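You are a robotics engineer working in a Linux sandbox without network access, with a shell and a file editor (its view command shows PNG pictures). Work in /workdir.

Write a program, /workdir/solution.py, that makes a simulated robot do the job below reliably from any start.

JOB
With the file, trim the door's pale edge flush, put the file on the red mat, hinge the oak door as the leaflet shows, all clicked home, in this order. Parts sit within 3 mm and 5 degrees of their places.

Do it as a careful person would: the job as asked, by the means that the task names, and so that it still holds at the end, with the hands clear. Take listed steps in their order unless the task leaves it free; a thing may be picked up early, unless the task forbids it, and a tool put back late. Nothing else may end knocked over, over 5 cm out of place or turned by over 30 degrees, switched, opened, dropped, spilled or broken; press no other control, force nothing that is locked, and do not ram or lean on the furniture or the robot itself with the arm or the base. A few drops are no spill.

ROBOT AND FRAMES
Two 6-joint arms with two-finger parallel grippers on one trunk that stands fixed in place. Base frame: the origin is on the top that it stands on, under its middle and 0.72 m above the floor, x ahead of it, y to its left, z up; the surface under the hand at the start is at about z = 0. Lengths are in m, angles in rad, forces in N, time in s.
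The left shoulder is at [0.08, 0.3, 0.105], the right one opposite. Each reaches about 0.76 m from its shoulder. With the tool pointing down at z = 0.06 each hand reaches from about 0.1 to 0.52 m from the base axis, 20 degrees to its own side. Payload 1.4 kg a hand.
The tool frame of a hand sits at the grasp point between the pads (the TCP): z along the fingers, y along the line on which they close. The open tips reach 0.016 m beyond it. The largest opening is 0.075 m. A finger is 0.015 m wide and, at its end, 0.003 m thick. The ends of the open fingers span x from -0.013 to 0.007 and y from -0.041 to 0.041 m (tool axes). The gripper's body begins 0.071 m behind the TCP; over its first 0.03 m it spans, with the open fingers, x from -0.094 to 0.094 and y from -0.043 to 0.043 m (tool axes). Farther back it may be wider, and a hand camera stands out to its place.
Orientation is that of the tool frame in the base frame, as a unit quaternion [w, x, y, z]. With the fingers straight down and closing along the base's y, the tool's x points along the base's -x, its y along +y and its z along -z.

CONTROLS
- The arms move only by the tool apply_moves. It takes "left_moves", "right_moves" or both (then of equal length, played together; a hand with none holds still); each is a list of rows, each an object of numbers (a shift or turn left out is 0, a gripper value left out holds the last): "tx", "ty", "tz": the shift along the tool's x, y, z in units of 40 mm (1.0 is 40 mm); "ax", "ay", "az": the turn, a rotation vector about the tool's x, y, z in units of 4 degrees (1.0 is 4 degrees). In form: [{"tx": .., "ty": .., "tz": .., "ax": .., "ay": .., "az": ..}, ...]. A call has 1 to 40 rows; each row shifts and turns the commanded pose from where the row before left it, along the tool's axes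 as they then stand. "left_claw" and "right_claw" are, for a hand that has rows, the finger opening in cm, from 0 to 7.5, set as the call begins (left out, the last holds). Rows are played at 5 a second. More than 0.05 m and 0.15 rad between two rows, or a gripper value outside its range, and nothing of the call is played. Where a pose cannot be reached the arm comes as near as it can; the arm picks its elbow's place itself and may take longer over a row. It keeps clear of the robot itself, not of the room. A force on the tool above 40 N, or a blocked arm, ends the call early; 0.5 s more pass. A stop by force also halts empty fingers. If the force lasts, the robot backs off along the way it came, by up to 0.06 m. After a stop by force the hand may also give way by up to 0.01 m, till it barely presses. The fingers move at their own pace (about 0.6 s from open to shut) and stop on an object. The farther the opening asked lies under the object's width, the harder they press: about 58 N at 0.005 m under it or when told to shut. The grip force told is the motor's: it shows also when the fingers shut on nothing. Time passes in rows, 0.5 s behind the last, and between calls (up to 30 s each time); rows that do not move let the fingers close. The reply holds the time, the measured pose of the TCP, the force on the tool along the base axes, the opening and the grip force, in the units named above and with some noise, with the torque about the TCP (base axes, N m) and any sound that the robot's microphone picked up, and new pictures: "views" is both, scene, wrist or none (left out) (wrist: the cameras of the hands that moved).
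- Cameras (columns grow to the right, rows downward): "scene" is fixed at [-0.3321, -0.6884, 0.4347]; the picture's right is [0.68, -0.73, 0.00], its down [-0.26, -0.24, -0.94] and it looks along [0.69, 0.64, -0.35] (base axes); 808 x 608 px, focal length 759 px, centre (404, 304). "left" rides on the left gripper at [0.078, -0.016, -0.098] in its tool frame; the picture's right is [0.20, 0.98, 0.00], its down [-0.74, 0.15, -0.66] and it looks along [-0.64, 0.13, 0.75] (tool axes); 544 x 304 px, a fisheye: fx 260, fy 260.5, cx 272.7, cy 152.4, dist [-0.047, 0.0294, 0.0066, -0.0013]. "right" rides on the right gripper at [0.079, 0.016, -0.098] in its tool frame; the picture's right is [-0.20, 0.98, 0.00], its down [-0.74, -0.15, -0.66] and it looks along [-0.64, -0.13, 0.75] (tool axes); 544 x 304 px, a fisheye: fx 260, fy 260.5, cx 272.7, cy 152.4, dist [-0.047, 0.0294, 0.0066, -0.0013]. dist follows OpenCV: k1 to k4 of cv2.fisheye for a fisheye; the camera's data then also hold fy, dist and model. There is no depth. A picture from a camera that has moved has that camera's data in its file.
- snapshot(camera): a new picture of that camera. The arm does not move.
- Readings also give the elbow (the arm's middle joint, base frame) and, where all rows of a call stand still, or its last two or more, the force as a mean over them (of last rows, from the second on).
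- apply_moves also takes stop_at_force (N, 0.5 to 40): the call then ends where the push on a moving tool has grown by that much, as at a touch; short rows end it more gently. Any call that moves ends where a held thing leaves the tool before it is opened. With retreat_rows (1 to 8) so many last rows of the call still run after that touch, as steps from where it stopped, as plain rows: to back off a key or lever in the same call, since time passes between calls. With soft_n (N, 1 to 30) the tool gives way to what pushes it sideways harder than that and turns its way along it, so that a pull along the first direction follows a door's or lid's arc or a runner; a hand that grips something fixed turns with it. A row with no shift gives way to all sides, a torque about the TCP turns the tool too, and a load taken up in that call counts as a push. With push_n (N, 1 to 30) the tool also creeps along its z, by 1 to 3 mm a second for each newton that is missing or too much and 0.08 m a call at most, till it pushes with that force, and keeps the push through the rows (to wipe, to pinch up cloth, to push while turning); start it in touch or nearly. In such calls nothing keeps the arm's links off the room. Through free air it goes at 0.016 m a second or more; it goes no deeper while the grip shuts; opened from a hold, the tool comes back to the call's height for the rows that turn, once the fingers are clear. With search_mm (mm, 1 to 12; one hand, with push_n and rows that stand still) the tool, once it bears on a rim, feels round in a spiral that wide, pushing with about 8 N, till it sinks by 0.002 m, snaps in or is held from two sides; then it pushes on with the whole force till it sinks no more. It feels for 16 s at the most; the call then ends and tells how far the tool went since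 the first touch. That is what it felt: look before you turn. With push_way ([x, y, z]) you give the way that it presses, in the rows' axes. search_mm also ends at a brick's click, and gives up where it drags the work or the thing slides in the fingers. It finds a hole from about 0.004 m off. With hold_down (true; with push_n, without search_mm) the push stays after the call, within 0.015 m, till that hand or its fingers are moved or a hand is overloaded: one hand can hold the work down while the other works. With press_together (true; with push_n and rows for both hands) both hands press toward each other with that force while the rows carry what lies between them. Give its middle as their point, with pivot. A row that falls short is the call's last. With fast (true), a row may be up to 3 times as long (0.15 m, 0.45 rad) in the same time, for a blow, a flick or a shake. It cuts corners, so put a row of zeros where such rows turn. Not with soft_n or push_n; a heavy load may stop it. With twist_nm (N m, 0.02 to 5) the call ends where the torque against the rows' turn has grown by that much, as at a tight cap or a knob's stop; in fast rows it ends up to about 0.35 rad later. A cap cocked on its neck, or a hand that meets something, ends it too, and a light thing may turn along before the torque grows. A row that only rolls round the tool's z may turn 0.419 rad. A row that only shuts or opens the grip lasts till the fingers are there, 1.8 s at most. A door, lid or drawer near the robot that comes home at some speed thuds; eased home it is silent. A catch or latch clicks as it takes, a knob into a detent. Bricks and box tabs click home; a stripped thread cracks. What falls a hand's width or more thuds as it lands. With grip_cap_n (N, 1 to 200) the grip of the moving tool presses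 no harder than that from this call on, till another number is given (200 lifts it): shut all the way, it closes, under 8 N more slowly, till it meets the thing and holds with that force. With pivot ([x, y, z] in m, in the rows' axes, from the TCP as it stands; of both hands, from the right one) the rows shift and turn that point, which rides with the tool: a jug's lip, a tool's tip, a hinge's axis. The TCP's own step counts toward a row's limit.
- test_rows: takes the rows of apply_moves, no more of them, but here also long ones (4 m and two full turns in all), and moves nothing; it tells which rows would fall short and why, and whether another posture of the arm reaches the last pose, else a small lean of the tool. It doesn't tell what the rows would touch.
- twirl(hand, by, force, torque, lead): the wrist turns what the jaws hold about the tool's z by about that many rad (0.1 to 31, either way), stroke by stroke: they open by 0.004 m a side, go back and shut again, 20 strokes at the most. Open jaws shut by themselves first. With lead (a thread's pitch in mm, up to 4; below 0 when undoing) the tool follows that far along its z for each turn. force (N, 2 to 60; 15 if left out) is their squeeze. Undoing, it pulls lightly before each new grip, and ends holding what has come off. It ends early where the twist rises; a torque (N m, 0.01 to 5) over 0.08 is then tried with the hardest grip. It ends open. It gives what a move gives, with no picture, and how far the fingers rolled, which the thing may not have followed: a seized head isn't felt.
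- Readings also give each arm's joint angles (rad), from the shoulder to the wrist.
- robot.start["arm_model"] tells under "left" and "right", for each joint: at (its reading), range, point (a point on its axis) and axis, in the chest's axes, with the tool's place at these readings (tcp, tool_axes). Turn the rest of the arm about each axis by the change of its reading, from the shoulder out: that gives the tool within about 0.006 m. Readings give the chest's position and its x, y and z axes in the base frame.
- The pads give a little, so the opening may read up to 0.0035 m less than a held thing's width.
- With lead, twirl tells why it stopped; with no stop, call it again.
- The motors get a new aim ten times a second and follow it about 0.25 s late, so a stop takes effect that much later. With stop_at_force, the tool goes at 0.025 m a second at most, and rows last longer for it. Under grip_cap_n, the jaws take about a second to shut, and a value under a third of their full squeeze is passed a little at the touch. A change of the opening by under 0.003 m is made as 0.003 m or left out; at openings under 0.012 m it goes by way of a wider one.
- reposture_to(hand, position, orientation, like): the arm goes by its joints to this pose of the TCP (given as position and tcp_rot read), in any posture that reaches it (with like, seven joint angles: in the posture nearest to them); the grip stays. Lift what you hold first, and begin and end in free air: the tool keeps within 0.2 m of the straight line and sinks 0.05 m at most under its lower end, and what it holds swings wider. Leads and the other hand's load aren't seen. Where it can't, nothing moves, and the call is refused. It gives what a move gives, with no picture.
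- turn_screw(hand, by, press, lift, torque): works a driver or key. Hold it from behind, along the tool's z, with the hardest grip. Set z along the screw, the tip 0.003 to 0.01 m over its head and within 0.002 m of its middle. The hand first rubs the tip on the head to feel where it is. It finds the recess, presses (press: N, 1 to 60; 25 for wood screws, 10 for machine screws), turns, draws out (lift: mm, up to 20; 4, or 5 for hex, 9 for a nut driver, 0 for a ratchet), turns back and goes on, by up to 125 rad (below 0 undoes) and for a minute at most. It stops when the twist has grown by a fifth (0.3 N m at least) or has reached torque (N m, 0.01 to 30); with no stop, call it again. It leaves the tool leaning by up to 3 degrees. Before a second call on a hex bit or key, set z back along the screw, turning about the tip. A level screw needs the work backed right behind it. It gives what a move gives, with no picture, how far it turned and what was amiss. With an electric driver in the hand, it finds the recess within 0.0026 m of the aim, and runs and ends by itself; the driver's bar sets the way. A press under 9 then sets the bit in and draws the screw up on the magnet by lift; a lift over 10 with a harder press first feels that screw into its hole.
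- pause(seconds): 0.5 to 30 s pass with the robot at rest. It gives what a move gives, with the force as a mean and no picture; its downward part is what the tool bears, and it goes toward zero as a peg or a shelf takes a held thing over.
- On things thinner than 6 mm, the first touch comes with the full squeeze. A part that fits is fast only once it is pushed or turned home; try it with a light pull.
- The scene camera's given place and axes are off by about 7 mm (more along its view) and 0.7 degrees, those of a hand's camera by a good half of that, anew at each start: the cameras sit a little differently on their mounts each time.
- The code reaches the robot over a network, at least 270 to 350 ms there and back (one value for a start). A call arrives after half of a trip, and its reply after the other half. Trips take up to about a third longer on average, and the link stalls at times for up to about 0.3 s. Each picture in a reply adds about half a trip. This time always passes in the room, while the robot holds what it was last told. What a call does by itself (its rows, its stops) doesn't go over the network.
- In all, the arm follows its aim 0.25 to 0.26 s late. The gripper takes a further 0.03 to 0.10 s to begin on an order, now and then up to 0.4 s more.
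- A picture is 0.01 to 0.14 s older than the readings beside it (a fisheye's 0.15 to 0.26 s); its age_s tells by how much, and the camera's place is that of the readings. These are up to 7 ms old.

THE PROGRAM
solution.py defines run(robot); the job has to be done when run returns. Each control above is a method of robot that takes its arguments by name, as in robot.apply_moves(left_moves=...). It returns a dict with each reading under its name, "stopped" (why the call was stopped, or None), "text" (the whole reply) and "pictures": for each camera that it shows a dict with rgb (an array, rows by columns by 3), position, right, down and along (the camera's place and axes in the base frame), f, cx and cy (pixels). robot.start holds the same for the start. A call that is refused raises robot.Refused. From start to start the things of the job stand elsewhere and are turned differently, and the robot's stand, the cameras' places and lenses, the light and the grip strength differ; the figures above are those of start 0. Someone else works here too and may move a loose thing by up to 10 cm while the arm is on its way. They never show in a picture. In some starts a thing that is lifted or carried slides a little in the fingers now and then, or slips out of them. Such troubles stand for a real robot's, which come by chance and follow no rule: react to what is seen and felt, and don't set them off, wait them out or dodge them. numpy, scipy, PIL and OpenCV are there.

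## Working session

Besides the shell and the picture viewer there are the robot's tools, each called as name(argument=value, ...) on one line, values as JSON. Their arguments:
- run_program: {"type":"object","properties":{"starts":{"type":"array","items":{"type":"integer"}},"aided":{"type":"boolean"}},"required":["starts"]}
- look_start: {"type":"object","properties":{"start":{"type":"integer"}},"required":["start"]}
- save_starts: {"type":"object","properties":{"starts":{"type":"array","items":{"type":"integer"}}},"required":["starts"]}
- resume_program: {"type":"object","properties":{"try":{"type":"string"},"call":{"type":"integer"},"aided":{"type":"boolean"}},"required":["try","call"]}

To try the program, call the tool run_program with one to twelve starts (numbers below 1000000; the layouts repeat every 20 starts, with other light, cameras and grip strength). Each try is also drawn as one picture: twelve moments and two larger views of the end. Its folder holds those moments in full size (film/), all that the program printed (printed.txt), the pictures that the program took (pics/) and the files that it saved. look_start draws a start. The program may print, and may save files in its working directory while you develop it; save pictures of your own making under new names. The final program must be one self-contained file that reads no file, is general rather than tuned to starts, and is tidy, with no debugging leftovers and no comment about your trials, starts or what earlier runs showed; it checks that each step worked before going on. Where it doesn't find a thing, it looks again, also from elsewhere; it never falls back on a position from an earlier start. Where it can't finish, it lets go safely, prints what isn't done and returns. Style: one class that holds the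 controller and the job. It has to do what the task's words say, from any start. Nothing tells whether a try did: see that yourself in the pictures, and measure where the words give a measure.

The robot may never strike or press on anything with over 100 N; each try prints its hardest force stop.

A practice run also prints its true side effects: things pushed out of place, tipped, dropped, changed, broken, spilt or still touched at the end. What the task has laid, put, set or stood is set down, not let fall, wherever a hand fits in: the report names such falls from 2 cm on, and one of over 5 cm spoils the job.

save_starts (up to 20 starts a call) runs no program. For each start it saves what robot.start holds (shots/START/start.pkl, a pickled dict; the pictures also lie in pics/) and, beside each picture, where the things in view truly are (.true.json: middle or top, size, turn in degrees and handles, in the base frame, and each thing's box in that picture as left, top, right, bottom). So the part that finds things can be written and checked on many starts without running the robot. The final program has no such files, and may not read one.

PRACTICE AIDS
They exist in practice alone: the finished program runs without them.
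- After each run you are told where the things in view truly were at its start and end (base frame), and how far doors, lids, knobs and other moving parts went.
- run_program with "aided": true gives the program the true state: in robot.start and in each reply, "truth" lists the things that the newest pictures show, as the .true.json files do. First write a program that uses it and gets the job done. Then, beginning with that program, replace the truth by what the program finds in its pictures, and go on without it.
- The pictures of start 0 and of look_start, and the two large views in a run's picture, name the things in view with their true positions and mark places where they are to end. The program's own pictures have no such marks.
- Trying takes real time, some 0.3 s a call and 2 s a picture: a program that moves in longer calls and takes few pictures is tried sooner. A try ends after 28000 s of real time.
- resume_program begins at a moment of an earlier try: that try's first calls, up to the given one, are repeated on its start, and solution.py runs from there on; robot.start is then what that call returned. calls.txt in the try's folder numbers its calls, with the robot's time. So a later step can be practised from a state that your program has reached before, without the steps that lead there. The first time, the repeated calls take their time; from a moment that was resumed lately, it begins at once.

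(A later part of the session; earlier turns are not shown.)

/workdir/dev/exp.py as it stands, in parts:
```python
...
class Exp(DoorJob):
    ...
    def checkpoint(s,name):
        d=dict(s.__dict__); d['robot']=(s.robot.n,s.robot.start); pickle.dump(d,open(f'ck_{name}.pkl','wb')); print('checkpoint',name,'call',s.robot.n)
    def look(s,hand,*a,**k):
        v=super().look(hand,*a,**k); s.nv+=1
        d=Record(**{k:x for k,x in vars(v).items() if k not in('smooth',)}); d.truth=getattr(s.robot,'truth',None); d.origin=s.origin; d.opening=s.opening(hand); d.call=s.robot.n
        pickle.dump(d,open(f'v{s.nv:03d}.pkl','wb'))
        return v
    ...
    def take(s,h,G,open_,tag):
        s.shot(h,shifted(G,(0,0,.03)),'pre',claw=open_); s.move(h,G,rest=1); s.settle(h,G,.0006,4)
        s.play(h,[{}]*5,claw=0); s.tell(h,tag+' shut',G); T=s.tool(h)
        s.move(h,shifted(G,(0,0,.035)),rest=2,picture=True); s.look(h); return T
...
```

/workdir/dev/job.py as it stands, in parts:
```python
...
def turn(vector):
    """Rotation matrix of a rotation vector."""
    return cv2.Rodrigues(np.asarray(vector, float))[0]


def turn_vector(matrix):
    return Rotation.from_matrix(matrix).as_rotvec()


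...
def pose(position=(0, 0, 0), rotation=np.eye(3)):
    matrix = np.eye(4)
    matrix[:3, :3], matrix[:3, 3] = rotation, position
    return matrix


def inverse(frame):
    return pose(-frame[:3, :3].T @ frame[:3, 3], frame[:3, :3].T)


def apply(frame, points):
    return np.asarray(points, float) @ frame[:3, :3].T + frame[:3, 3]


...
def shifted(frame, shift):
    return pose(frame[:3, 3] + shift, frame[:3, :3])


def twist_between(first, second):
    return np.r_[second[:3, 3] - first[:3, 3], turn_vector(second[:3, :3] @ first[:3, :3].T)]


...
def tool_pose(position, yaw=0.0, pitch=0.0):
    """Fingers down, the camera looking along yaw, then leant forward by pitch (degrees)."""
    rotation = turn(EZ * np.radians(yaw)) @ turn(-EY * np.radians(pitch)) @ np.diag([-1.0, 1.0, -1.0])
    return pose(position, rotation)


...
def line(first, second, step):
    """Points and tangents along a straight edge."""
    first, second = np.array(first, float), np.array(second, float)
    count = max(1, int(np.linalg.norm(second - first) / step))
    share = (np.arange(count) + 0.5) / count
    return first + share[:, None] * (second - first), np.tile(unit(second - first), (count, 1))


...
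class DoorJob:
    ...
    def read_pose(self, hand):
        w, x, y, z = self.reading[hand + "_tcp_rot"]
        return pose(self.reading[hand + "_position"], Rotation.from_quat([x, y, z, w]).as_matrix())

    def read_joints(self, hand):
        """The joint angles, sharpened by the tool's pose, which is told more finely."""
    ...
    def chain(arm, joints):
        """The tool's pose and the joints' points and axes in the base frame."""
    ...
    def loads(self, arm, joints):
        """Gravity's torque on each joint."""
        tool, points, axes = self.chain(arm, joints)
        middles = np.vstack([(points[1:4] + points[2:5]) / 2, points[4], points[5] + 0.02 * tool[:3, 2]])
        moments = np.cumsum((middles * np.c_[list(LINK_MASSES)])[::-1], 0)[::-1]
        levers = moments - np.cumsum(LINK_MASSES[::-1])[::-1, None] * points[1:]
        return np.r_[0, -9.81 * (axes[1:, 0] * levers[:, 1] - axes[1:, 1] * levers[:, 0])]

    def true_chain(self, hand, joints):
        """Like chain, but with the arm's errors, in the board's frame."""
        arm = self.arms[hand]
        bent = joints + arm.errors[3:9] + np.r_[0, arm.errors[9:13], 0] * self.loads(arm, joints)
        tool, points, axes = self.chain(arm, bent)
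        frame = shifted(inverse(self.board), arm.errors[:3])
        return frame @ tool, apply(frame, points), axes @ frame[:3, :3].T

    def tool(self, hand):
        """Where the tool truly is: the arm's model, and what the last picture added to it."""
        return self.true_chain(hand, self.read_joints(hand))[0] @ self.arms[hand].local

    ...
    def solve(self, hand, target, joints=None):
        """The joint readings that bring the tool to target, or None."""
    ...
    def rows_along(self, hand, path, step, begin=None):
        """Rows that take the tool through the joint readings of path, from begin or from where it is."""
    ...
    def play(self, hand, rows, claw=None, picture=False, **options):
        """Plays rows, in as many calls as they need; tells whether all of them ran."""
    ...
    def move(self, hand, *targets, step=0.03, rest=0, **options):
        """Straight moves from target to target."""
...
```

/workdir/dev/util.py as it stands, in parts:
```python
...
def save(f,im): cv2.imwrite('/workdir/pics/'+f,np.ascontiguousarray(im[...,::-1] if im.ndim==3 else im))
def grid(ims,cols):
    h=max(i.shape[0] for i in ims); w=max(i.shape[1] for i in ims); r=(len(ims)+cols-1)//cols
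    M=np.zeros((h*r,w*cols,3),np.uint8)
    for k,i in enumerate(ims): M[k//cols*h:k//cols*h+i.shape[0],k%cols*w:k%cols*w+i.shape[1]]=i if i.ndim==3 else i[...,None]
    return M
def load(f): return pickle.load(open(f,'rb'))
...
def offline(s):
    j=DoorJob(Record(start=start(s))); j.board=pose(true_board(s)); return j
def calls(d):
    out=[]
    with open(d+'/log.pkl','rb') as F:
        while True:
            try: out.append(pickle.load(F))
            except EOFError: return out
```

View /workdir/pics/a.png

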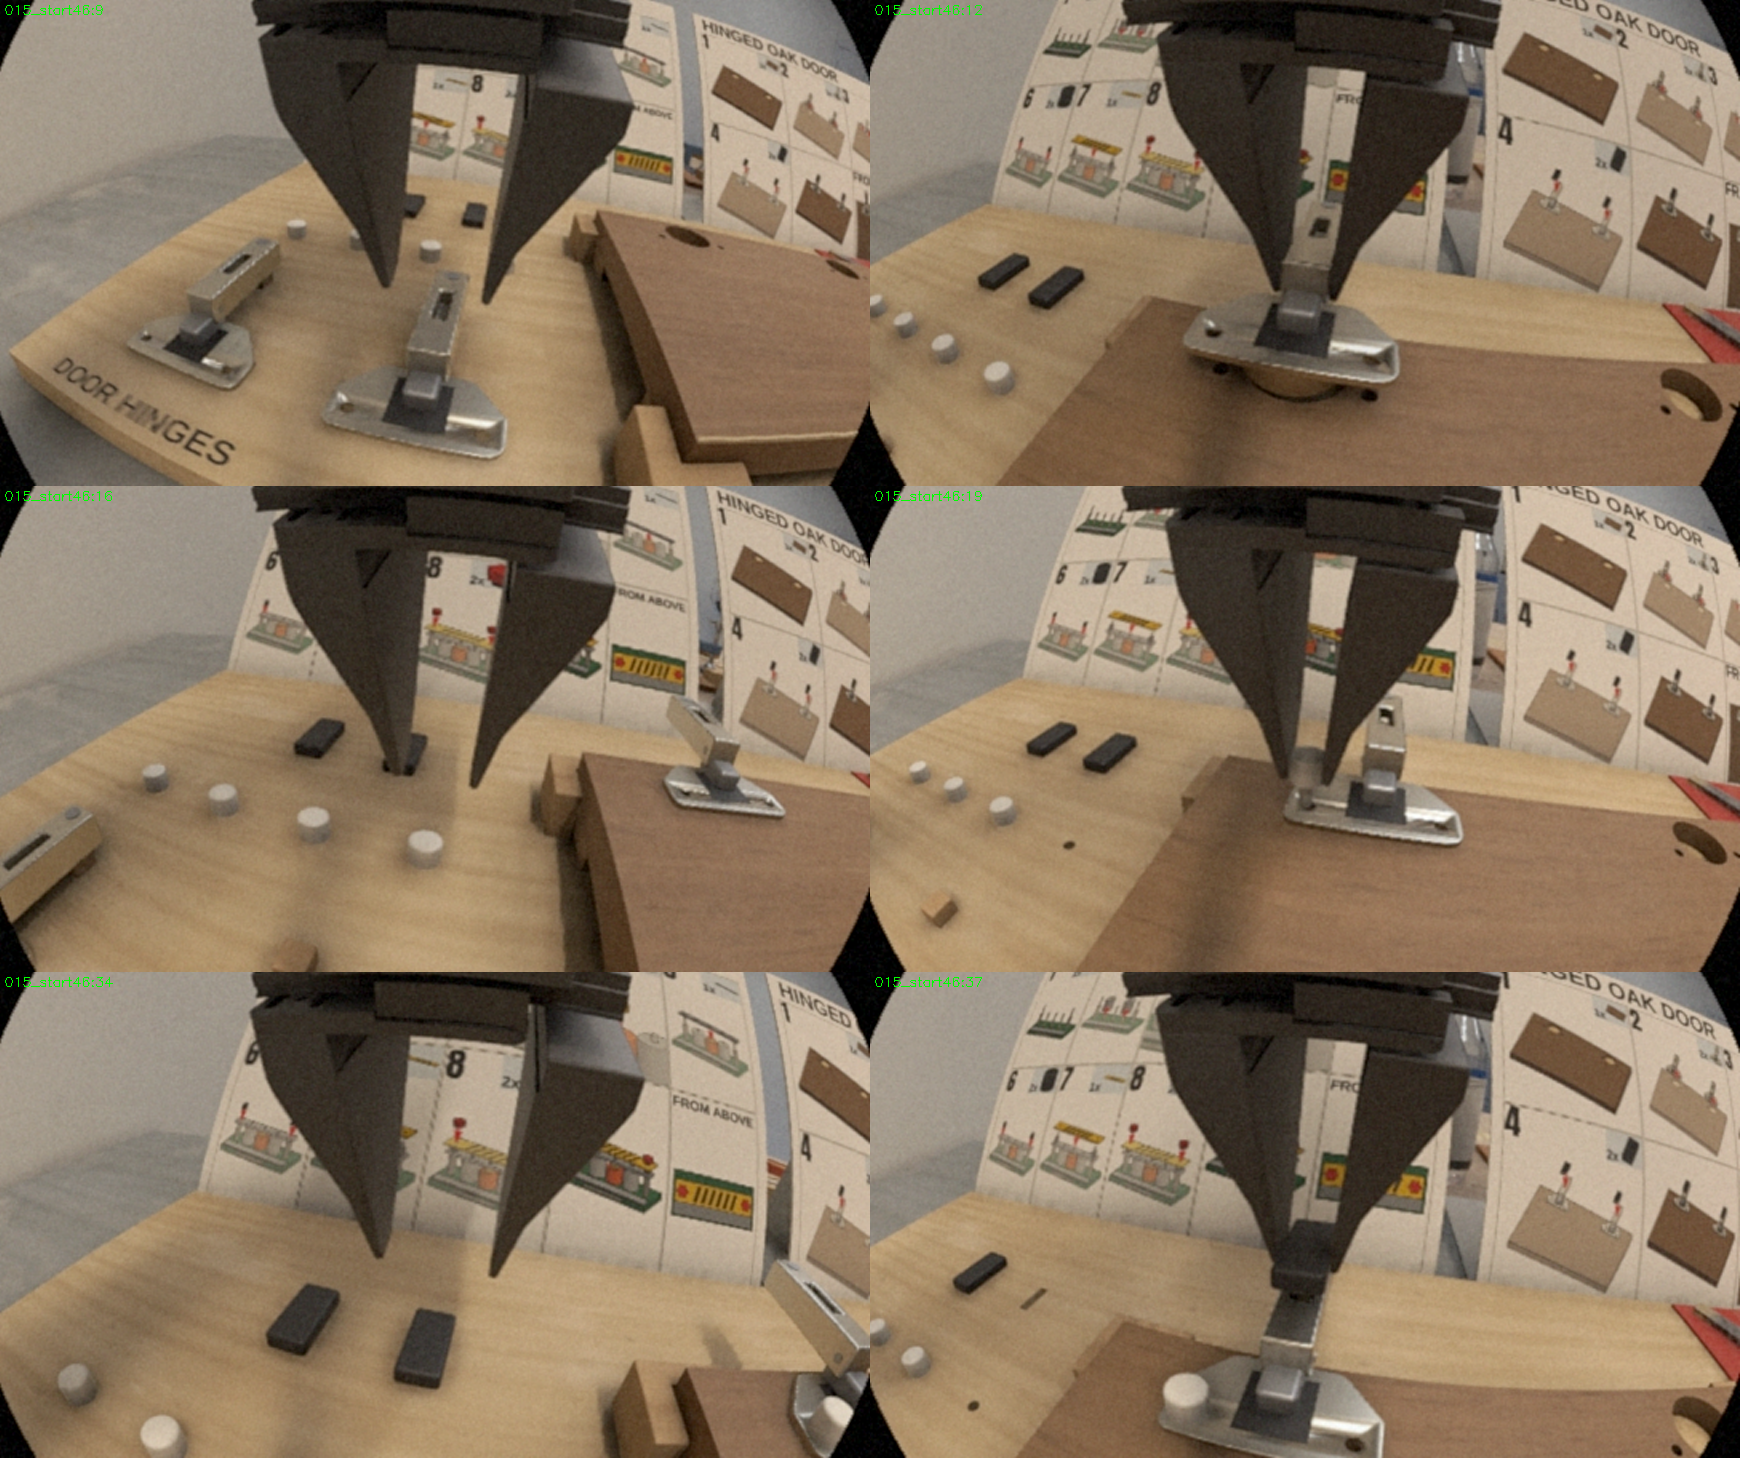

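```bash
cd /workdir/dev; python -c "
from util import *
L=calls('/workdir/runs/015_start46')
for n,name,k,o in L:
    if n in (25,44,74,76,77,78,79): print(n,name,{a:(b if 'moves' not in a else len(b)) for a,b in k.items()}); print(o['text']); print([x for x in o.keys()])
" | cut -c1-420 | head -90; cat kin.py
```

```text
25 apply_moves {'left_moves': 5, 'views': 'wrist', 'push_n': 4, 'push_way': [0.42127732437821674, -0.006642325289705948, 0.9069075451662514], 'search_mm': 3}
time: 58.7
left_position: [0.4068, 0.1113, 0.077]
left_tcp_rot: [0.218, -0.008, 0.976, -0.013]
left_force: [0.4, -0.1, -0.3]
left_mean force: [-0.48, 0.47, 1.6]
left_ft_torque: [0.01, -0.01, 0.0]
left_grip_width: 0.0155
left_gripper_force: 50.8
left_joint angles: [0.527, 0.264, 0.0, 1.728, 0.754, 1.766, 0.506]
left_elbow: [0.1369, 0.2549, 0.3599]
right_position: [0.2551, -0.42, 0.1763]
right_tcp_rot: [0.033, 0.192, 0.981, 0.021]
right_force: [-0.6, -0.4, -0.3]
right_mean force: [-0.06, 0.23, -0.35]
right_ft_torque: [-0.01, 0.0, -0.03]
right_grip_width: 0.075
right_gripper_force: 0.0
right_joint angles: [-0.564, -0.023, 0.0, 1.637, 1.482, 1.508, -0.176]
right_elbow: [0.072, -0.3071, 0.3691]
left joints allow a turn about the tool's z of: [2.618, -1.571]
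the left tool went since the first touch: [-0.0003, -0.0007, -0.0096]
chest position: [0.0, -0.0001, 0.1049]
chest axes: [[1.0, 0.0, 0.0], [0.0, 1.0, 0.0], [0.0, 0.0, 1.0]]
stopped in row 5 (left hand): it sank and bears again, or is held from two sides; the commanded pose is now the measured one
['stopped', 'text', 'time', 'left_position', 'left_tcp_rot', 'left_force', 'left_mean force', 'left_ft_torque', 'left_grip_width', 'left_gripper_force', 'left_joint angles', 'left_elbow', 'right_position', 'right_tcp_rot', 'right_force', 'right_mean force', 'right_ft_torque', 'right_grip_width', 'right_gripper_force', 'right_joint angles', 'right_elbow', "left joints allow a turn about the tool's z of", 'the left too
44 apply_moves {'left_moves': 5, 'views': 'wrist', 'push_n': 4, 'push_way': [0.42037395100350006, -0.0019907162667307326, 0.9073487633575371], 'search_mm': 3}
time: 105.7
left_position: [0.3831, 0.1344, 0.0835]
left_tcp_rot: [0.241, -0.021, 0.97, -0.023]
left_force: [0.0, 0.9, 4.6]
left_mean force: [-0.76, 0.17, 4.57]
left_ft_torque: [0.03, -0.02, 0.02]
left_grip_width: 0.0109
left_gripper_force: 51.2
left_joint angles: [0.508, 0.096, 0.0, 1.916, 0.681, 1.772, 0.504]
left_elbow: [0.1002, 0.2779, 0.368]
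right_position: [0.2551, -0.4199, 0.1763]
right_tcp_rot: [0.033, 0.192, 0.981, 0.021]
right_force: [0.7, -0.4, 1.0]
right_mean force: [0.01, -0.04, 0.01]
right_ft_torque: [0.03, 0.01, -0.05]
right_grip_width: 0.075
right_gripper_force: 0.1
right_joint angles: [-0.564, -0.023, 0.0, 1.637, 1.484, 1.506, -0.176]
right_elbow: [0.072, -0.3071, 0.3691]
left joints allow a turn about the tool's z of: [2.618, -1.571]
the left tool went since the first touch: [0.0003, -0.0003, -0.0003]
chest position: [0.0, -0.0001, 0.1049]
chest axes: [[1.0, 0.0, 0.0001], [0.0, 1.0, 0.0], [-0.0001, 0.0, 1.0]]
['stopped', 'text', 'time', 'left_position', 'left_tcp_rot', 'left_force', 'left_mean force', 'left_ft_torque', 'left_grip_width', 'left_gripper_force', 'left_joint angles', 'left_elbow', 'right_position', 'right_tcp_rot', 'right_force', 'right_mean force', 'right_ft_torque', 'right_grip_width', 'right_gripper_force', 'right_joint angles', 'right_elbow', "left joints allow a turn about the tool's z of", 'the left too
74 apply_moves {'left_moves': 10, 'views': 'wrist', 'push_n': 20, 'push_way': [0.42688389941963567, 0.0011429518605658585, 0.9043057171539552]}
time: 218.0
left_position: [0.3811, 0.1342, 0.0703]
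left_tcp_rot: [0.224, -0.016, 0.974, -0.017]
left_force: [-7.4, 4.3, 19.0]
left_mean force: [-6.77, 2.98, 17.57]
left_ft_torque: [0.1, 0.15, 0.04]
left_grip_width: 0.0109
left_gripper_force: 51.1
left_joint angles: [0.508, 0.131, 0.0, 1.92, 0.677, 1.763, 0.499]
left_elbow: [0.108, 0.2738, 0.3671]
right_position: [0.255, -0.4199, 0.1764]
right_tcp_rot: [0.033, 0.192, 0.981, 0.022]
right_force: [-0.1, 0.1, 0.1]
right_mean force: [0.03, 0.15, 0.16]
right_ft_torque: [-0.03, 0.0, 0.02]
right_grip_width: 0.075
right_gripper_force: 0.1
right_joint angles: [-0.564, -0.024, 0.0, 1.637, 1.484, 1.506, -0.176]
right_elbow: [0.072, -0.3071, 0.3691]
left joints allow a turn about the tool's z of: [2.618, -1.571]
chest position: [0.0, -0.0001, 0.1049]
chest axes: [[1.0, 0.0, 0.0002], [0.0, 1.0, 0.0001], [-0.0002, -0.0001, 1.0]]
heard: snap
['stopped', 'text', 'time', 'left_position', 'left_tcp_rot', 'left_force', 'left_mean force', 'left_ft_torque', 'left_grip_width', 'left_gripper_force', 'left_joint angles', 'left_elbow', 'right_position', 'right_tcp_rot', 'right_force', 'right_mean force', 'right_ft_torque', 'right_grip_width', 'right_gripper_force', 'right_joint angles', 'right_elbow', "left joints allow a turn about the tool's z of", 'chest positi
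76 apply_moves {'left_moves': 10, 'views': 'none', 'push_n': 1, 'push_way': [0.44472720631475127, 0.00425328757472729, 0.8956559727419244]}
time: 223.9
left_position: [0.3822, 0.1355, 0.0716]
left_tcp_rot: [0.223, -0.013, 0.975, -0.013]
left_force: [-3.9, 3.2, 4.5]
left_mean force: [-5.78, 2.96, 9.5]
left_ft_torque: [0.01, -0.04, 0.03]
left_grip_width: 0.0109
left_gripper_force: 51.1
left_joint angles: [0.504, 0.136, 0.0, 1.908, 0.689, 1.765, 0.49]
left_elbow: [0.109, 0.2729, 0.3668]
right_position: [0.255, -0.4199, 0.1764]
right_tcp_rot: [0.033, 0.192, 0.981, 0.022]
right_force: [-0.9, -0.7, 0.7]
import numpy as np, pickle
from scipy.spatial.transform import Rotation as Rot
def qR(q): return Rot.from_quat([q[1],q[2],q[3],q[0]]).as_matrix()
def rexp(v):
    import cv2
    return cv2.Rodrigues(np.asarray(v,float))[0]
def rlog(R): return Rot.from_matrix(R).as_rotvec()
class Arm:
    def __init__(s,start,h):
        m=start['arm_model'][h]; s.idx=[0,1,3,4,5,6]
        c=np.array(start['chest position'])
        s.at=np.array(m['at'])[s.idx]; s.rng=np.array(m['range'])[s.idx]
        s.pt=np.array(m['point'])[s.idx]+c; s.ax=np.array(m['axis'])[s.idx]; s.ax/=np.linalg.norm(s.ax,axis=1)[:,None]
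        s.p=np.array(m['tcp'])+c; U,_,V=np.linalg.svd(np.array(m['tool_axes']).T); s.R=U@V
    def fk(s,q,jac=False):
        R=np.eye(3); t=np.zeros(3); A=[];P=[]
        for i in range(6):
            A.append(R@s.ax[i]); P.append(R@s.pt[i]+t)
            Ri=rexp(s.ax[i]*(q[i]-s.at[i])); t=t+R@(s.pt[i]-Ri@s.pt[i]); R=R@Ri
        p=R@s.p+t; Rt=R@s.R
        if jac:
            A=np.array(A);P=np.array(P)
            return p,Rt,np.vstack([np.cross(A,p-P).T,A.T]),A,P
        return p,Rt
    def ik(s,p,R,q=None):
        q=s.at.copy() if q is None else np.array(q)
        for it in range(60):
            pp,RR,J,_,_=s.fk(q,True)
            e=np.r_[p-pp,0.2*rlog(R@RR.T)]; J=J*np.array([1,1,1,.2,.2,.2])[:,None]
            if np.linalg.norm(e)<1e-4: break
            d=np.linalg.solve(J.T@J+1e-4*np.eye(6),J.T@e); d*=min(1,0.4/np.abs(d).max())
            q=np.clip(q+d,s.rng[:,0],s.rng[:,1])
        return q,np.linalg.norm(e)
DOWN=np.diag([-1.,1,-1])
def ori(yaw=0,pitch=0,roll=0):
    return Rot.from_euler('z',yaw,degrees=True).as_matrix()@Rot.from_euler('y',-pitch,degrees=True).as_matrix()@Rot.from_euler('x',roll,degrees=True).as_matrix()@DOWN
```

```bash
cd /workdir; cat > solution.py <<'E'
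import sys; sys.path.insert(0,'/workdir/dev')
from exp import *
def run(robot):
    j=Exp(robot,resume='/workdir/runs/015_start46/ck_hinge.pkl'); j.reading=robot.start
    h='left'; arm=j.arms[h]
    G=tool_pose((HOLE_X-.004,CUP_Y+HOLE_Y,.085),0,25)@pose(-TIP)
    j.move(h,shifted(j.tool(h),(0,0,.02)),G,rest=2,picture=True); j.look(h)
    c=j.read_joints(h); rec=[]
    steps=[.15]*8+[-.15]*14+[.15]*12+[-.5]*4+[.5]*4+[-.07]*16+[.07]*16
    for k,s in enumerate(steps):
        c2=c+np.radians(s)*np.array([1,1,-1,1,1,1])*np.array([.6,1,1,1,1,1])
        rows=j.rows_along(h,[c2],.03,begin=c); c=c2
        pic=k%2==1 and k<42
        j.play(h,rows+[{}],picture=pic)
        v=j.look(h) if pic else None
        rec.append((c,j.read_joints(h),j.read_pose(h),v.tool if pic else None,j.reading['left_mean force'] if 'left_mean force' in j.reading else j.reading['left_force']))
    pickle.dump(rec,open('rec.pkl','wb'))
E
```

```text
(no output)
```

resume_program(try="015_start46", call=29, aided=true)

```text
start 46: the program ran to its end; ended at 162 s after 75 calls; force stops 0; side effects: none; picture: runs/016_start46/film.png
truly, at the start (base frame, m): file middle [0.369, -0.275, 0.028], turned 30.0 degrees; small oak door middle [0.319, 0.03, 0.041], turned -90.0 degrees; red mat top [0.369, -0.275, 0.021], turned -90.0 degrees; cup hinge middle [0.275, 0.265, 0.023], turned -90.0 degrees; cup hinge middle [0.275, 0.365, 0.023], turned -90.0 degrees; expanding pin middle [0.369, 0.24, 0.017], turned -90.0 degrees; expanding pin middle [0.369, 0.285, 0.017], turned -90.0 degrees; arm cover middle [0.444, 0.265, 0.019], turned -90.0 degrees; expanding pin middle [0.369, 0.33, 0.017], turned -90.0 degrees; expanding pin middle [0.369, 0.375, 0.017], turned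 -90.0 degrees; arm cover middle [0.444, 0.315, 0.019], turned -90.0 degrees; press leaflet middle [0.644, 0.255, 0.133], turned -90.0 degrees; hinge leaflet middle [0.644, -0.195, 0.133], turned -90.0 degrees; door job board middle [0.369, 0.03, 0.021], turned -90.0 degrees
truly, at the end (base frame, m): file middle [0.369, -0.275, 0.028], turned 30.0 degrees; small oak door middle [0.319, 0.03, 0.041], turned -90.0 degrees; red mat top [0.369, -0.275, 0.021], turned -90.0 degrees; cup hinge middle [0.423, 0.115, 0.056], turned -90.0 degrees; cup hinge middle [0.275, 0.365, 0.023], turned -90.0 degrees; expanding pin middle [0.369, 0.24, 0.017], turned -90.0 degrees; expanding pin middle [0.369, 0.285, 0.017], turned -90.0 degrees; arm cover middle [0.444, 0.265, 0.019], turned -90.0 degrees; expanding pin middle [0.369, 0.33, 0.017], turned -90.0 degrees; expanding pin middle [0.369, 0.375, 0.017], turned -90.0 degrees; arm cover middle [0.444, 0.315, 0.019], turned -90.0 degrees; door job board middle [0.369, 0.03, 0.021], turned -90.0 degrees; press leaflet middle [0.644, 0.255, 0.133], turned -90.0 degrees; hinge leaflet middle [0.644, -0.195, 0.133], turned -90.0 degrees; white spirit bottle middle [0.81, 0.01, 0.122], turned 70.0 degrees
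```

```bash
cd /workdir/dev; python -c "import matplotlib; print(matplotlib.__version__)"; cat > plot.py <<'E'
import numpy as np, cv2
from util import save, grid
COL=[(220,40,40),(30,150,30),(40,40,220),(200,140,0),(150,0,170),(0,160,170),(0,0,0),(120,120,120)]
def plot(series,title='',size=(420,300),marks=True,join=True,xl=None,yl=None):
    W,H=size; im=np.full((H,W,3),255,np.uint8)
    X=np.concatenate([np.asarray(s[0],float) for s in series]); Y=np.concatenate([np.asarray(s[1],float) for s in series])
    x0,x1=xl or (np.nanmin(X),np.nanmax(X)+1e-9); y0,y1=yl or (np.nanmin(Y),np.nanmax(Y)+1e-9)
    f=lambda x,y:(int(45+(x-x0)/(x1-x0)*(W-55)),int(H-22-(y-y0)/(y1-y0)*(H-42)))
    def ticks(a,b):
        s=10**np.floor(np.log10((b-a)/2)); s*= 5 if (b-a)/s>20 else 2 if (b-a)/s>9 else 1
        return np.arange(np.ceil(a/s)*s,b+1e-12,s)
    for t in ticks(x0,x1): cv2.line(im,f(t,y0),f(t,y1),(225,225,225)); cv2.putText(im,f'{t:.3g}' if abs(t)>1e-9 else '0',(f(t,y0)[0]-10,H-6),0,.35,(0,0,0))
    for t in ticks(y0,y1): cv2.line(im,f(x0,t),f(x1,t),(225,225,225)); cv2.putText(im,f'{t:.3g}' if abs(t)>1e-9 else '0',(2,f(x0,t)[1]+4),0,.35,(0,0,0))
    for k,(x,y) in enumerate(series):
        P=[f(a,b) for a,b in zip(x,y) if np.isfinite(a) and np.isfinite(b)]
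        if join and len(P)>1: cv2.polylines(im,[np.array(P,np.int32)],False,COL[k%8],1,cv2.LINE_AA)
        if marks:
            for p in P: cv2.circle(im,p,2,COL[k%8],-1,cv2.LINE_AA)
    cv2.putText(im,title,(50,13),0,.45,(0,0,0)); return im
E
python -c "
from util import *; from plot import *
R=load('/workdir/runs/016_start46/rec.pkl')
c=np.degrees([r[0] for r in R]); q=np.degrees([r[1] for r in R]); c-=c[0]; q-=q[0]
ims=[plot([(c[:42,i],q[:42,i]),(c[41:,i],q[41:,i])],f'joint {i}') for i in range(6)]
S=[r for r in R if r[3] is not None]
a=np.array([twist_between(S[0][2],r[2]) for r in S])*[1e3,1e3,1e3,57.3,57.3,57.3]; b=np.array([twist_between(S[0][3],r[3]) for r in S])*[1e3,1e3,1e3,57.3,57.3,57.3]
ims+=[plot([(a[:,i],b[:,i]-a[:,i])],f'true-read vs read {i}') for i in range(6)]
save('a.png',grid(ims,3))
"
```

```text
Traceback (most recent call last):
  File "<string>", line 1, in <module>
    import matplotlib; print(matplotlib.__version__)
    ^^^^^^^^^^^^^^^^^
ModuleNotFoundError: No module named 'matplotlib'
```

View /workdir/pics/a.png

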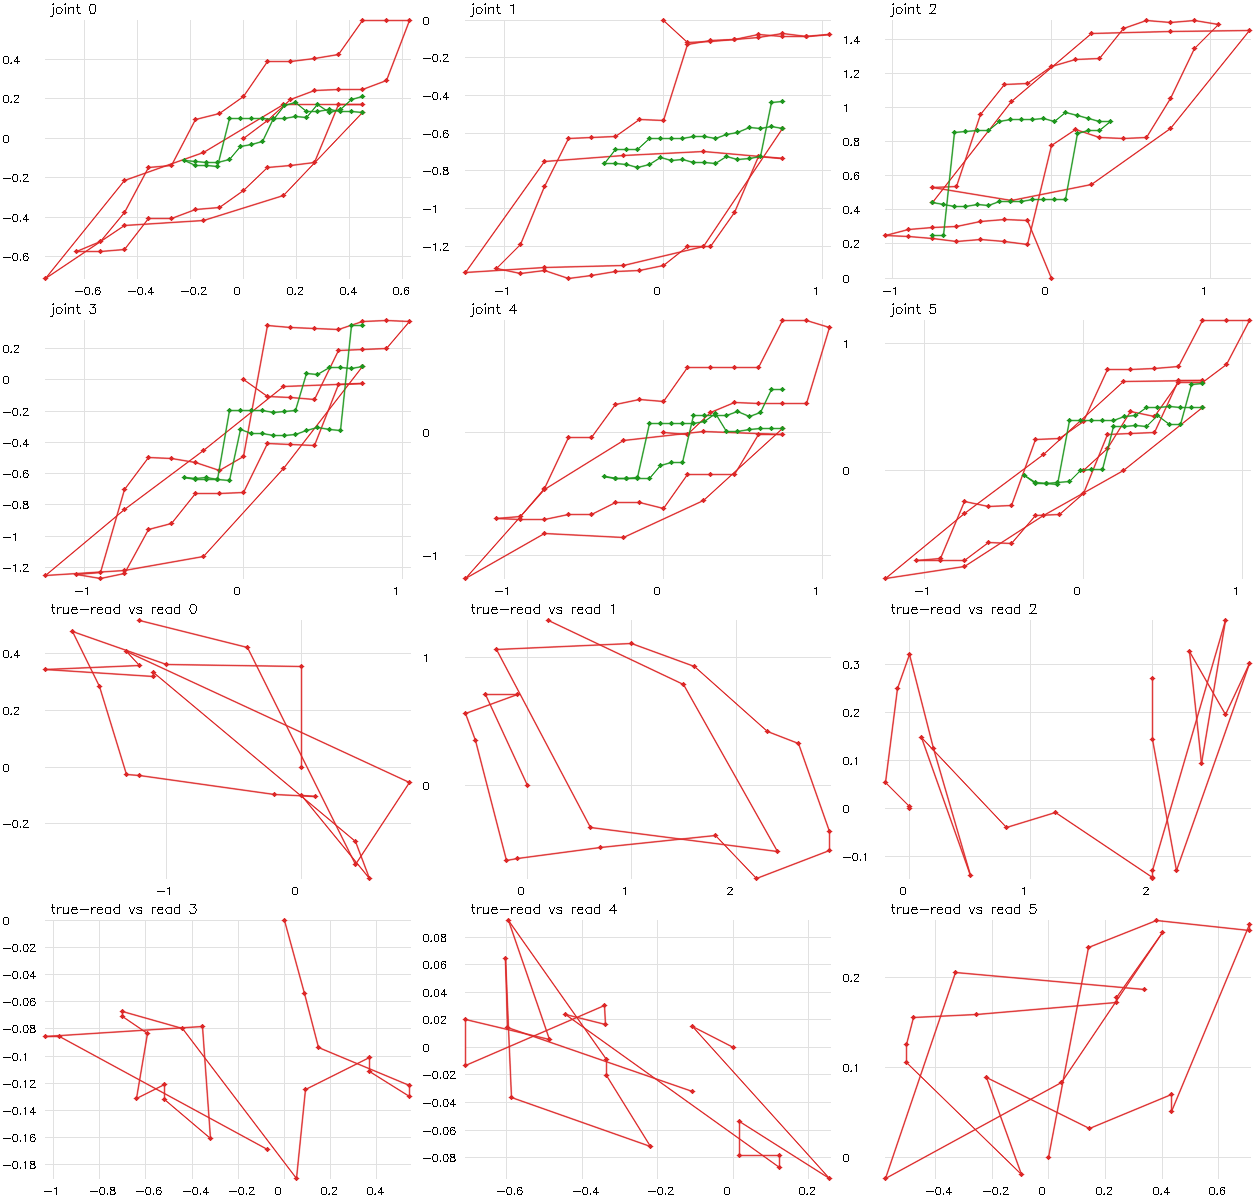

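```bash
cd /workdir/dev; cat > t10.py <<'E'
from util import *; from plot import *
import sys,glob
def track(d,h):
    s=int(d.split('start')[1].split('_')[0]); j=offline(s%20 if s not in (20,24,25,30,35,40,44) else s); arm=j.arms[h]
    L=calls(d); C=j.read_pose(h); q0=j.read_joints(h); out=[]; c=q0.copy(); known=False
    C=pose((.397,.296 if h=='left' else -.296,.12),np.diag([-1.,1,-1]))
    def ik(T,q):
        for _ in range(10):
            t,p,a=j.chain(arm,q); J=np.vstack([np.cross(a,t[:3,3]-p).T,a.T]); q=q+np.linalg.solve(J,twist_between(t,T))
        return q,J
    for n,name,k,o in L:
        if name!='apply_moves': continue
        j.reading=o
        if 'push_n' in k or o['stopped']: break
        rows=k.get(h+'_moves')
        if not rows: continue
        prev=[]
        for r in rows:
            prev.append(C)
            C=C@pose(np.array([r.get(x,0) for x in('tx','ty','tz')])*.04,turn(np.radians(4*np.array([r.get(x,0) for x in('ax','ay','az')]))))
        q=j.read_joints(h); c1,J=ik(C,q)
        last=[P for P in prev if np.abs(P-C).max()>1e-6]
        dirn=c1-ik(last[-1],q)[0] if last else 0*q
        F=np.r_[o.get(h+'_mean force',o[h+'_force']),o[h+'_ft_torque']]
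        out.append((n,c1-q,dirn,J.T@F,q-q0,j.loads(arm,q))); q0=q
    return out
if __name__=='__main__':
  for d in ['/workdir/runs/015_start46','/workdir/runs/015_start26']:
    for n,e,dirn,tau,dq,ld in track(d,'left'): print(n,np.degrees(e).round(2),np.sign(dirn).astype(int),np.degrees(dq).round(1),tau.round(2),ld[1:4].round(1))
E
python t10.py
```

```text
7 [ 0.34 -0.39 -0.56  0.3   1.03  0.17] [ 1 -1  1 -1  1  1] [ 28.9 -24.5  10.2  -1.1   4.2  15.3] [-0.02 -0.2  -0.29 -0.09 -0.   -0.01] [5.3 5.2 0.5]
8 [ 0.55 -1.15  0.89 -0.8   0.4   0.02] [ 1 -1  1 -1 -1 -1] [  5.4  -4.6  19.4  -9.3 -10.3 -48.4] [-0.03 -0.16 -0.44 -0.29 -0.   -0.01] [4.7 5.3 0.4]
9 [ 0.5  -0.15 -0.44 -0.2   1.12  0.8 ] [-1  1 -1 -1  1  1] [-4.9  6.7 -3.2 -8.4 19.5 81.4] [ 0.05  0.11  0.37  0.28 -0.03 -0.05] [5.8 5.4 0.5]
10 [-0.1  -1.29  0.47  0.02 -0.08 -0.16] [-1 -1  1  1 -1 -1] [-26.1  -2.7   0.8  14.2 -13.9 -42.4] [ 0.03 -0.05 -0.36 -0.27  0.01  0.02] [5.1 5.1 0.3]
11 [-0.22 -0.37 -0.62  0.27 -0.5   0.03] [-1  1 -1  1 -1 -1] [-32.8   0.6 -12.2   7.6  -0.9 -16.3] [ 0.18  0.13  0.32  0.19 -0.12  0.04] [5.2 5.1 0.4]
12 [ 0.28 -0.6   0.35 -0.78  0.57  0.1 ] [ 1 -1  1 -1  1  1] [ 39.8 -30.3  46.5 -35.9   5.2  21.3] [-0.03 -0.01 -0.16 -0.12  0.02 -0.04] [1.5 5.6 0.7]
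13 [ 0.69 -0.43  0.69 -0.84  0.82  0.13] [ 1  1  1 -1  1 -1] [-0.1  0.9  6.8 -8.3  0.2 -0. ] [ 0.16 -0.26 -0.4  -0.06 -0.11  0.  ] [1.5 5.5 0.7]
14 [ 0.64 -0.53  0.48 -0.66  0.86  0.  ] [ 1 -1  1 -1  1 -1] [ 0.4  0.1  0.6 -0.2  0.   0. ] [-0.06 -0.18 -0.29 -0.01  0.02  0.  ] [1.5 5.5 0.7]
15 [ 0.13 -0.7   0.3  -0.51  0.3  -0.29] [-1 -1 -1  1  1 -1] [ 0.5  0.   0.  -0.   0.7  0.2] [ 0.   -0.2  -0.54 -0.31  0.04 -0.03] [1.5 5.5 0.7]
16 [ 0.05 -0.71  0.11 -0.33  0.18 -0.42] [-1 -1 -1  1 -1 -1] [-0.4 -0.2 -0.  -0.  -0.4 -0.1] [ 0.06  0.07  0.09  0.04 -0.06  0.01] [1.5 5.5 0.7]
17 [-0.   -0.64 -0.12 -0.12  0.1  -0.54] [-1  1 -1  1 -1 -1] [0. 0. 0. 0. 0. 0.] [-0.05 -0.02  0.04  0.07  0.05 -0.04] [1.5 5.5 0.7]
18 [-0.03 -0.65 -0.12 -0.12  0.08 -0.23] [0 0 0 0 0 0] [ 0.   0.  -0.   0.   0.  -0.3] [ 0.07  0.02  0.04  0.   -0.03 -0.03] [1.5 5.5 0.7]
19 [ 0.38 -0.84 -0.96  0.09  0.33  0.23] [-1 -1 -1  1 -1  1] [-0.5 -1.1 -6.8  8.7 -0.4 -0.2] [ 0.1   0.16  0.23 -0.02 -0.06  0.03] [1.5 5.6 0.7]
20 [ 0.02 -0.11  0.3  -0.88  0.77 -0.32] [-1  1  1 -1 -1 -1] [ 19.5  43.1 -43.8   1.1   7.9  18.1] [ 0.07  0.21  0.04 -0.06 -0.04 -0.02] [7.5 5.6 0.7]
21 [ 0.23  0.   -0.33 -0.31  0.74 -0.32] [ 1  1  1 -1 -1 -1] [-0.2  0.9  3.  -3.  -0.2 -0. ] [-0.03  0.29  0.5   0.29  0.04 -0.07] [7.5 5.5 0.7]
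22 [ 0.3  -0.03 -0.79  0.16  0.67 -0.22] [ 1 -1 -1  1 -1  1] [ 0.2  0.   0.  -0.  -0.  -0.1] [-0.41  0.06  0.25  0.2   0.16 -0.08] [7.6 5.5 0.7]
23 [ 0.36 -0.13 -1.03  0.28  0.56 -0.14] [ 1 -1 -1  1 -1  1] [-0.   0.1 -0.2  0.4  0.   0. ] [-0.33  0.48  0.89  0.51  0.12 -0.05] [7.6 5.5 0.7]
24 [ 0.33 -0.16 -0.92  0.23  0.63 -0.11] [0 0 0 0 0 0] [ 0.   0.  -0.1  0.  -0.1 -0. ] [ 0.    0.45  0.5   0.2  -0.02 -0.02] [7.6 5.5 0.7]
7 [ 0.76 -0.94  0.17 -0.04  1.29  0.64] [ 1 -1  1 -1  1  1] [ 24.6 -22.    7.6  -1.1   2.5   9.1] [ 0.07 -0.13 -0.32 -0.22 -0.07  0.01] [5.6 5.2 0.5]
8 [ 0.79 -1.03  0.59 -0.49  0.36  0.13] [ 1 -1  1 -1 -1 -1] [  9.9  -7.6  23.   -9.6  -8.3 -42.5] [ 0.05 -0.12 -0.43 -0.27 -0.01 -0.04] [4.6 5.3 0.4]
9 [ 0.28 -0.29 -0.44 -0.22  1.21  0.35] [-1  1 -1 -1  1  1] [-4.6  7.4 -4.4 -7.8 19.  81.7] [ 0.03  0.19  0.46  0.26 -0.02 -0.02] [5.8 5.4 0.5]
10 [ 0.16 -1.05  0.1   0.35  0.2  -0.13] [-1 -1  1  1 -1 -1] [-27.1  -2.5   0.7  13.9 -13.8 -43.6] [-0.03 -0.01 -0.07 -0.06  0.04  0.03] [5.2 5.1 0.3]
11 [-0.42 -1.04 -0.8   0.45 -0.66 -0.71] [-1 -1 -1  1 -1 -1] [-31.7  -5.1  -6.1   8.2  -0.1 -12.7] [ 0.29  0.24  0.44  0.13 -0.19  0.05] [4.4 5.1 0.3]
12 [ 0.29 -0.57  0.33 -0.19  0.73  0.41] [ 1  1  1 -1  1  1] [ 35.6   0.6  22.  -19.3  -0.1  15.1] [-0.03 -0.04 -0.15 -0.06  0.06 -0.06] [4.5 5.  0.3]
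13 [ 0.41 -0.45  0.35 -0.14  0.79  0.42] [ 1  1  1 -1  1  1] [ 0.2  2.6  6.2 -8.   0.4  0.5] [-0.06  0.11  0.18  0.06  0.02 -0.04] [4.6 4.8 0.3]
14 [ 0.44 -0.28  0.22 -0.    0.87  0.19] [ 1  1 -1  1  1  1] [ 0.2 -0.   0.1 -0.  -0.   0.3] [ 0.04  0.1   0.08 -0.03 -0.04 -0.04] [4.6 4.8 0.3]
15 [ 0.21 -0.42  0.28 -0.11  0.55  0.1 ] [0 0 0 0 0 0] [ 0.2  0.1 -0.1  0.1  0.3  0.1] [-0.04 -0.39 -0.38  0.04 -0.01 -0.03] [4.6 4.8 0.3]
16 [ 0.05 -1.13 -0.93  0.81  0.27 -0.27] [-1 -1 -1  1 -1 -1] [-0.  -1.5 -5.1  7.4 -0.1  0. ] [-0.03  0.27  0.34 -0.01  0.04 -0.01] [4.5 5.  0.2]
```

```bash
cd /workdir; cat >> dev/exp.py <<'E'
    KP=np.array([80,80,80,10,10,10.])
    def jac(s,h,q,P):
        t,p,a=s.true_chain(h,q); return np.vstack([np.cross(a,P-p).T,a.T])
    def aimfor(s,h,T,P,f):
        q=s.solve(h,T,s.read_joints(h)); return q+s.jac(h,q,P)[:3].T@np.asarray(f,float)/s.KP
    def go(s,h,*aims,rest=1,step=.03,**k):
        rows=s.rows_along(h,aims,step,begin=s.aim); s.aim=aims[-1]
        ok=s.play(h,rows+[{}]*rest,**k)
        if not ok: s.aim=s.read_joints(h)
        return ok
E
cat > solution.py <<'E'
import sys; sys.path.insert(0,'/workdir/dev')
from exp import *
def run(robot):
    j=Exp(robot,resume='/workdir/runs/015_start46/ck_hinge.pkl'); j.reading=robot.start
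    h='left'; arm=j.arms[h]; print(arm.errors[9:13])
    j.move(h,shifted(j.tool(h),(0,0,.03)))
    src=np.array((0,.21,.018)); G=tool_pose(src+(-.004,0,.002),0,15)@pose(-TIP)
    T=j.take(h,G,.022,'pin'); j.tip=apply(inverse(T),src-(0,0,.012)); j.held=inverse(T)@pose(src-(0,0,.012))
    P=np.array((-.02,.11,.05)); D=pose(P)@inverse(j.held)
    j.move(h,shifted(T,(0,0,.07)),shifted(D,(0,0,.03)),shifted(D,(0,0,.006)),rest=2,picture=True); j.look(h)
    j.checkpoint('held')
    j.aim=j.read_joints(h); rec=[]
    def step(tag,T,f,pic=False):
        j.go(h,j.aimfor(h,T,P,f),rest=2,picture=pic); loc=arm.local; t=apply(j.tool(h),j.tip)-P; tr=None
        if pic:
            e,d=arm.errors,arm.doubt; v=j.look(h); tr=apply(v.tool,j.tip)-P; arm.errors,arm.doubt,arm.local=e,d,loc
        F=np.array(j.reading['left_mean force']); rec.append((tag,T,f,j.aim,j.read_joints(h),t,tr,F,j.reading['left_ft_torque']))
        print(tag,(t*1e3).round(1),None if tr is None else (tr*1e3).round(1),F.round(1),np.degrees(turn_vector(j.tool(h)[:3,:3]@D[:3,:3].T)).round(1),(j.reading['stopped'] or '')[:50])
    for f in (0,1,2,4,8,14,20,8,2,0): step(f'f{f}',D,(0,0,-f),True)
    for f in (1.5,3):
        step('up',shifted(D,(0,0,.005)),(0,0,0))
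        for y in (0,3,6,9,12,6,0,-3,-6,-9,-12,0): step(f'f{f} y{y}',shifted(D,(0,y*1e-3,0)),(0,0,-f))
    step('up',shifted(D,(0,0,.005)),(0,0,0))
    for x in (0,3,6,9,12,6,0,-3,-6,-9,-12,0): step(f'f2 x{x}',shifted(D,(x*1e-3,0,0)),(0,0,-2))
    pickle.dump(rec,open('rec.pkl','wb'))
E
```

```text
(no output)
```

resume_program(try="015_start46", call=29, aided=true)

```text
start 46: the program ran to its end; ended at 154 s after 59 calls; force stops 0; side effects: hd pin0 is still touched; picture: runs/017_start46/film.png
truly, at the start (base frame, m): file middle [0.369, -0.275, 0.028], turned 30.0 degrees; small oak door middle [0.319, 0.03, 0.041], turned -90.0 degrees; red mat top [0.369, -0.275, 0.021], turned -90.0 degrees; cup hinge middle [0.275, 0.265, 0.023], turned -90.0 degrees; cup hinge middle [0.275, 0.365, 0.023], turned -90.0 degrees; expanding pin middle [0.369, 0.24, 0.017], turned -90.0 degrees; expanding pin middle [0.369, 0.285, 0.017], turned -90.0 degrees; arm cover middle [0.444, 0.265, 0.019], turned -90.0 degrees; expanding pin middle [0.369, 0.33, 0.017], turned -90.0 degrees; expanding pin middle [0.369, 0.375, 0.017], turned -90.0 degrees; arm cover middle [0.444, 0.315, 0.019], turned -90.0 degrees; press leaflet middle [0.644, 0.255, 0.133], turned -90.0 degrees; hinge leaflet middle [0.644, -0.195, 0.133], turned -90.0 degrees; door job board middle [0.369, 0.03, 0.021], turned -90.0 degrees
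truly, at the end (base frame, m): file middle [0.369, -0.275, 0.028], turned 30.0 degrees; small oak door middle [0.319, 0.03, 0.041], turned -90.0 degrees; red mat top [0.369, -0.275, 0.021], turned -90.0 degrees; cup hinge middle [0.423, 0.115, 0.056], turned -90.0 degrees; cup hinge middle [0.275, 0.365, 0.023], turned -90.0 degrees; expanding pin middle [0.349, 0.142, 0.061], turned -90.0 degrees; expanding pin middle [0.369, 0.285, 0.017], turned -90.0 degrees; arm cover middle [0.444, 0.265, 0.019], turned -90.0 degrees; expanding pin middle [0.369, 0.33, 0.017], turned -90.0 degrees; expanding pin middle [0.369, 0.375, 0.017], turned -90.0 degrees; arm cover middle [0.444, 0.315, 0.019], turned -90.0 degrees; door job board middle [0.369, 0.03, 0.021], turned -90.0 degrees; press leaflet middle [0.644, 0.255, 0.133], turned -90.0 degrees; hinge leaflet middle [0.644, -0.195, 0.133], turned -90.0 degrees
[ 0.1  0.8 -0.3] [-0.5  0.2  2. ] [ 0.4 -0.2 -0. ] 
up [-1.4  2.6 -0.2] None [-0.9  0.3 -0.4] [0.6 0.2 0. ] 
f1.5 y0 [-1.5  2.1 -0.6] None [-0.7  0.6  4. ] [0.6 0.2 0. ] 
f1.5 y3 [-1.   3.1 -0.6] None [ 0.1 -0.7  4.9] [0.6 0.2 0.1] 
f1.5 y6 [-0.9  3.8 -0.4] None [-0.  -1.5  5.2] [0.1 0.3 0.1] 
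f1.5 y9 [-0.5  4.  -0.4] None [-0.  -1.9  4.8] [-0.6  0.3  0. ] 
f1.5 y12 [-0.3  6.1 -0.5] None [ 0.5 -2.1  3.8] [-0.6  0.3 -0. ] 
f1.5 y6 [-1.   4.4 -0.4] None [-0.4 -0.2  3.4] [-0.6  0.3 -0.1] 
f1.5 y0 [-1.1  3.7 -0.3] None [-1.4  1.4  2.3] [ 0.3  0.1 -0.1] 
f1.5 y-3 [-1.3  3.4 -0.5] None [-1.3  1.5  3.2] [ 1.  -0.1 -0.1] 
f1.5 y-6 [-1.2  2.9 -0.5] None [-0.7  1.6  3.5] [ 1.5 -0.2  0. ] 
f1.5 y-9 [-1.7  1.6 -0.5] None [-0.7  1.6  3.2] [ 1.9 -0.2  0.1] 
f1.5 y-12 [-1.6 -1.6 -0.4] None [-1.1  1.8  2.9] [ 1.9 -0.2  0.1] 
f1.5 y0 [-0.5  0.7 -0.5] None [ 0.6 -0.8  5.1] [ 0.6 -0.1  0.1] 
up [-2.4  1.7  0.6] None [-0.3  0.3  0.1] [0.8 0.2 0. ] 
f3 y0 [-2.1  2.  -0.4] None [ 0.  -0.5  6.2] [0.7 0.2 0.2] 
f3 y3 [-2.   2.3 -0.6] None [-0.5 -0.6  6.2] [0.5 0.2 0.1] 
f3 y6 [-2.   2.8 -0.8] None [-0.3 -1.7  6.3] [-0.2  0.2  0.1] 
f3 y9 [-1.9  2.9 -0.8] None [-0.6 -2.   6.2] [-0.8  0.3 -0. ] 
f3 y12 [-1.5  4.5 -0.7] None [ 0.3 -2.   5.9] [-1.2  0.2 -0.1] 
f3 y6 [-1.8  3.2 -0.6] None [-1.1 -0.4  3.7] [-1.1  0.2 -0.2] 
f3 y0 [-2.2  2.2 -0.6] None [-1.2  0.9  4.7] [ 0.1  0.1 -0.1] 
f3 y-3 [-2.1  1.8 -0.7] None [-1.5  1.1  4.2] [ 0.6  0.3 -0.2] 
f3 y-6 [-2.2  1.4 -0.6] None [-1.   1.7  4.4] [ 1.1  0.1 -0.1] 
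f3 y-9 [-2.4  0.9 -0.6] None [-1.   1.9  4.3] [1.8 0.1 0. ] 
f3 y-12 [-2.5 -0.3 -0.6] None [-1.2  2.6  5. ] [2.4 0.  0. ] 
f3 y0 [-1.1  2.2 -0.3] None [ 0.4 -0.4  6.7] [ 1.1 -0.1  0. ] 
up [-1.1  2.3  0.1] None [-0.1  0.3  0. ] [0.8 0.1 0.1] 
f2 x0 [-1.2  2.3 -0.3] None [-0.6 -0.5  4.6] [ 0.6 -0.   0.1] 
f2 x3 [-1.1  2.6 -0.6] None [-1.7  0.3  3.2] [0.6 0.2 0. ] 
f2 x6 [-0.9  2.8 -0.6] None [-2.5  0.1  3.6] [0.7 0.9 0. ] 
f2 x9 [-0.1  2.7 -0.7] None [-2.8  0.2  4. ] [ 0.7  1.2 -0.1] 
f2 x12 [ 2.8  3.1 -0.6] None [-2.6  0.3  3.1] [ 0.6  1.5 -0.1] 
f2 x6 [ 2.4  2.6 -0.3] None [ 0.1 -0.4  5.6] [ 0.5  1.2 -0.1] 
f2 x0 [ 1.6  1.4 -0.4] None [0.7 0.  5.5] [ 0.2  0.2 -0.2] 
f2 x-3 [ 1.4  1.3 -0.5] None [ 1.3 -0.3  5.2] [ 0.1 -0.4 -0. ] 
f2 x-6 [ 1.2  1.1 -0.3] None [ 1.6 -0.2  4.7] [ 0.2 -1.   0.1] 
f2 x-9 [ 0.9  0.9 -0.2] None [ 2.  -0.3  4.6] [ 0.3 -1.5  0.1] 
f2 x-12 [-1.4  0.8 -0.3] None [2.1 0.1 3.9] [ 0.2 -1.8  0.2] 
f2 x0 [-0.3  2.4 -0.4] None [-1.5  0.5  3.9] [ 0.6 -0.6  0.1]
```

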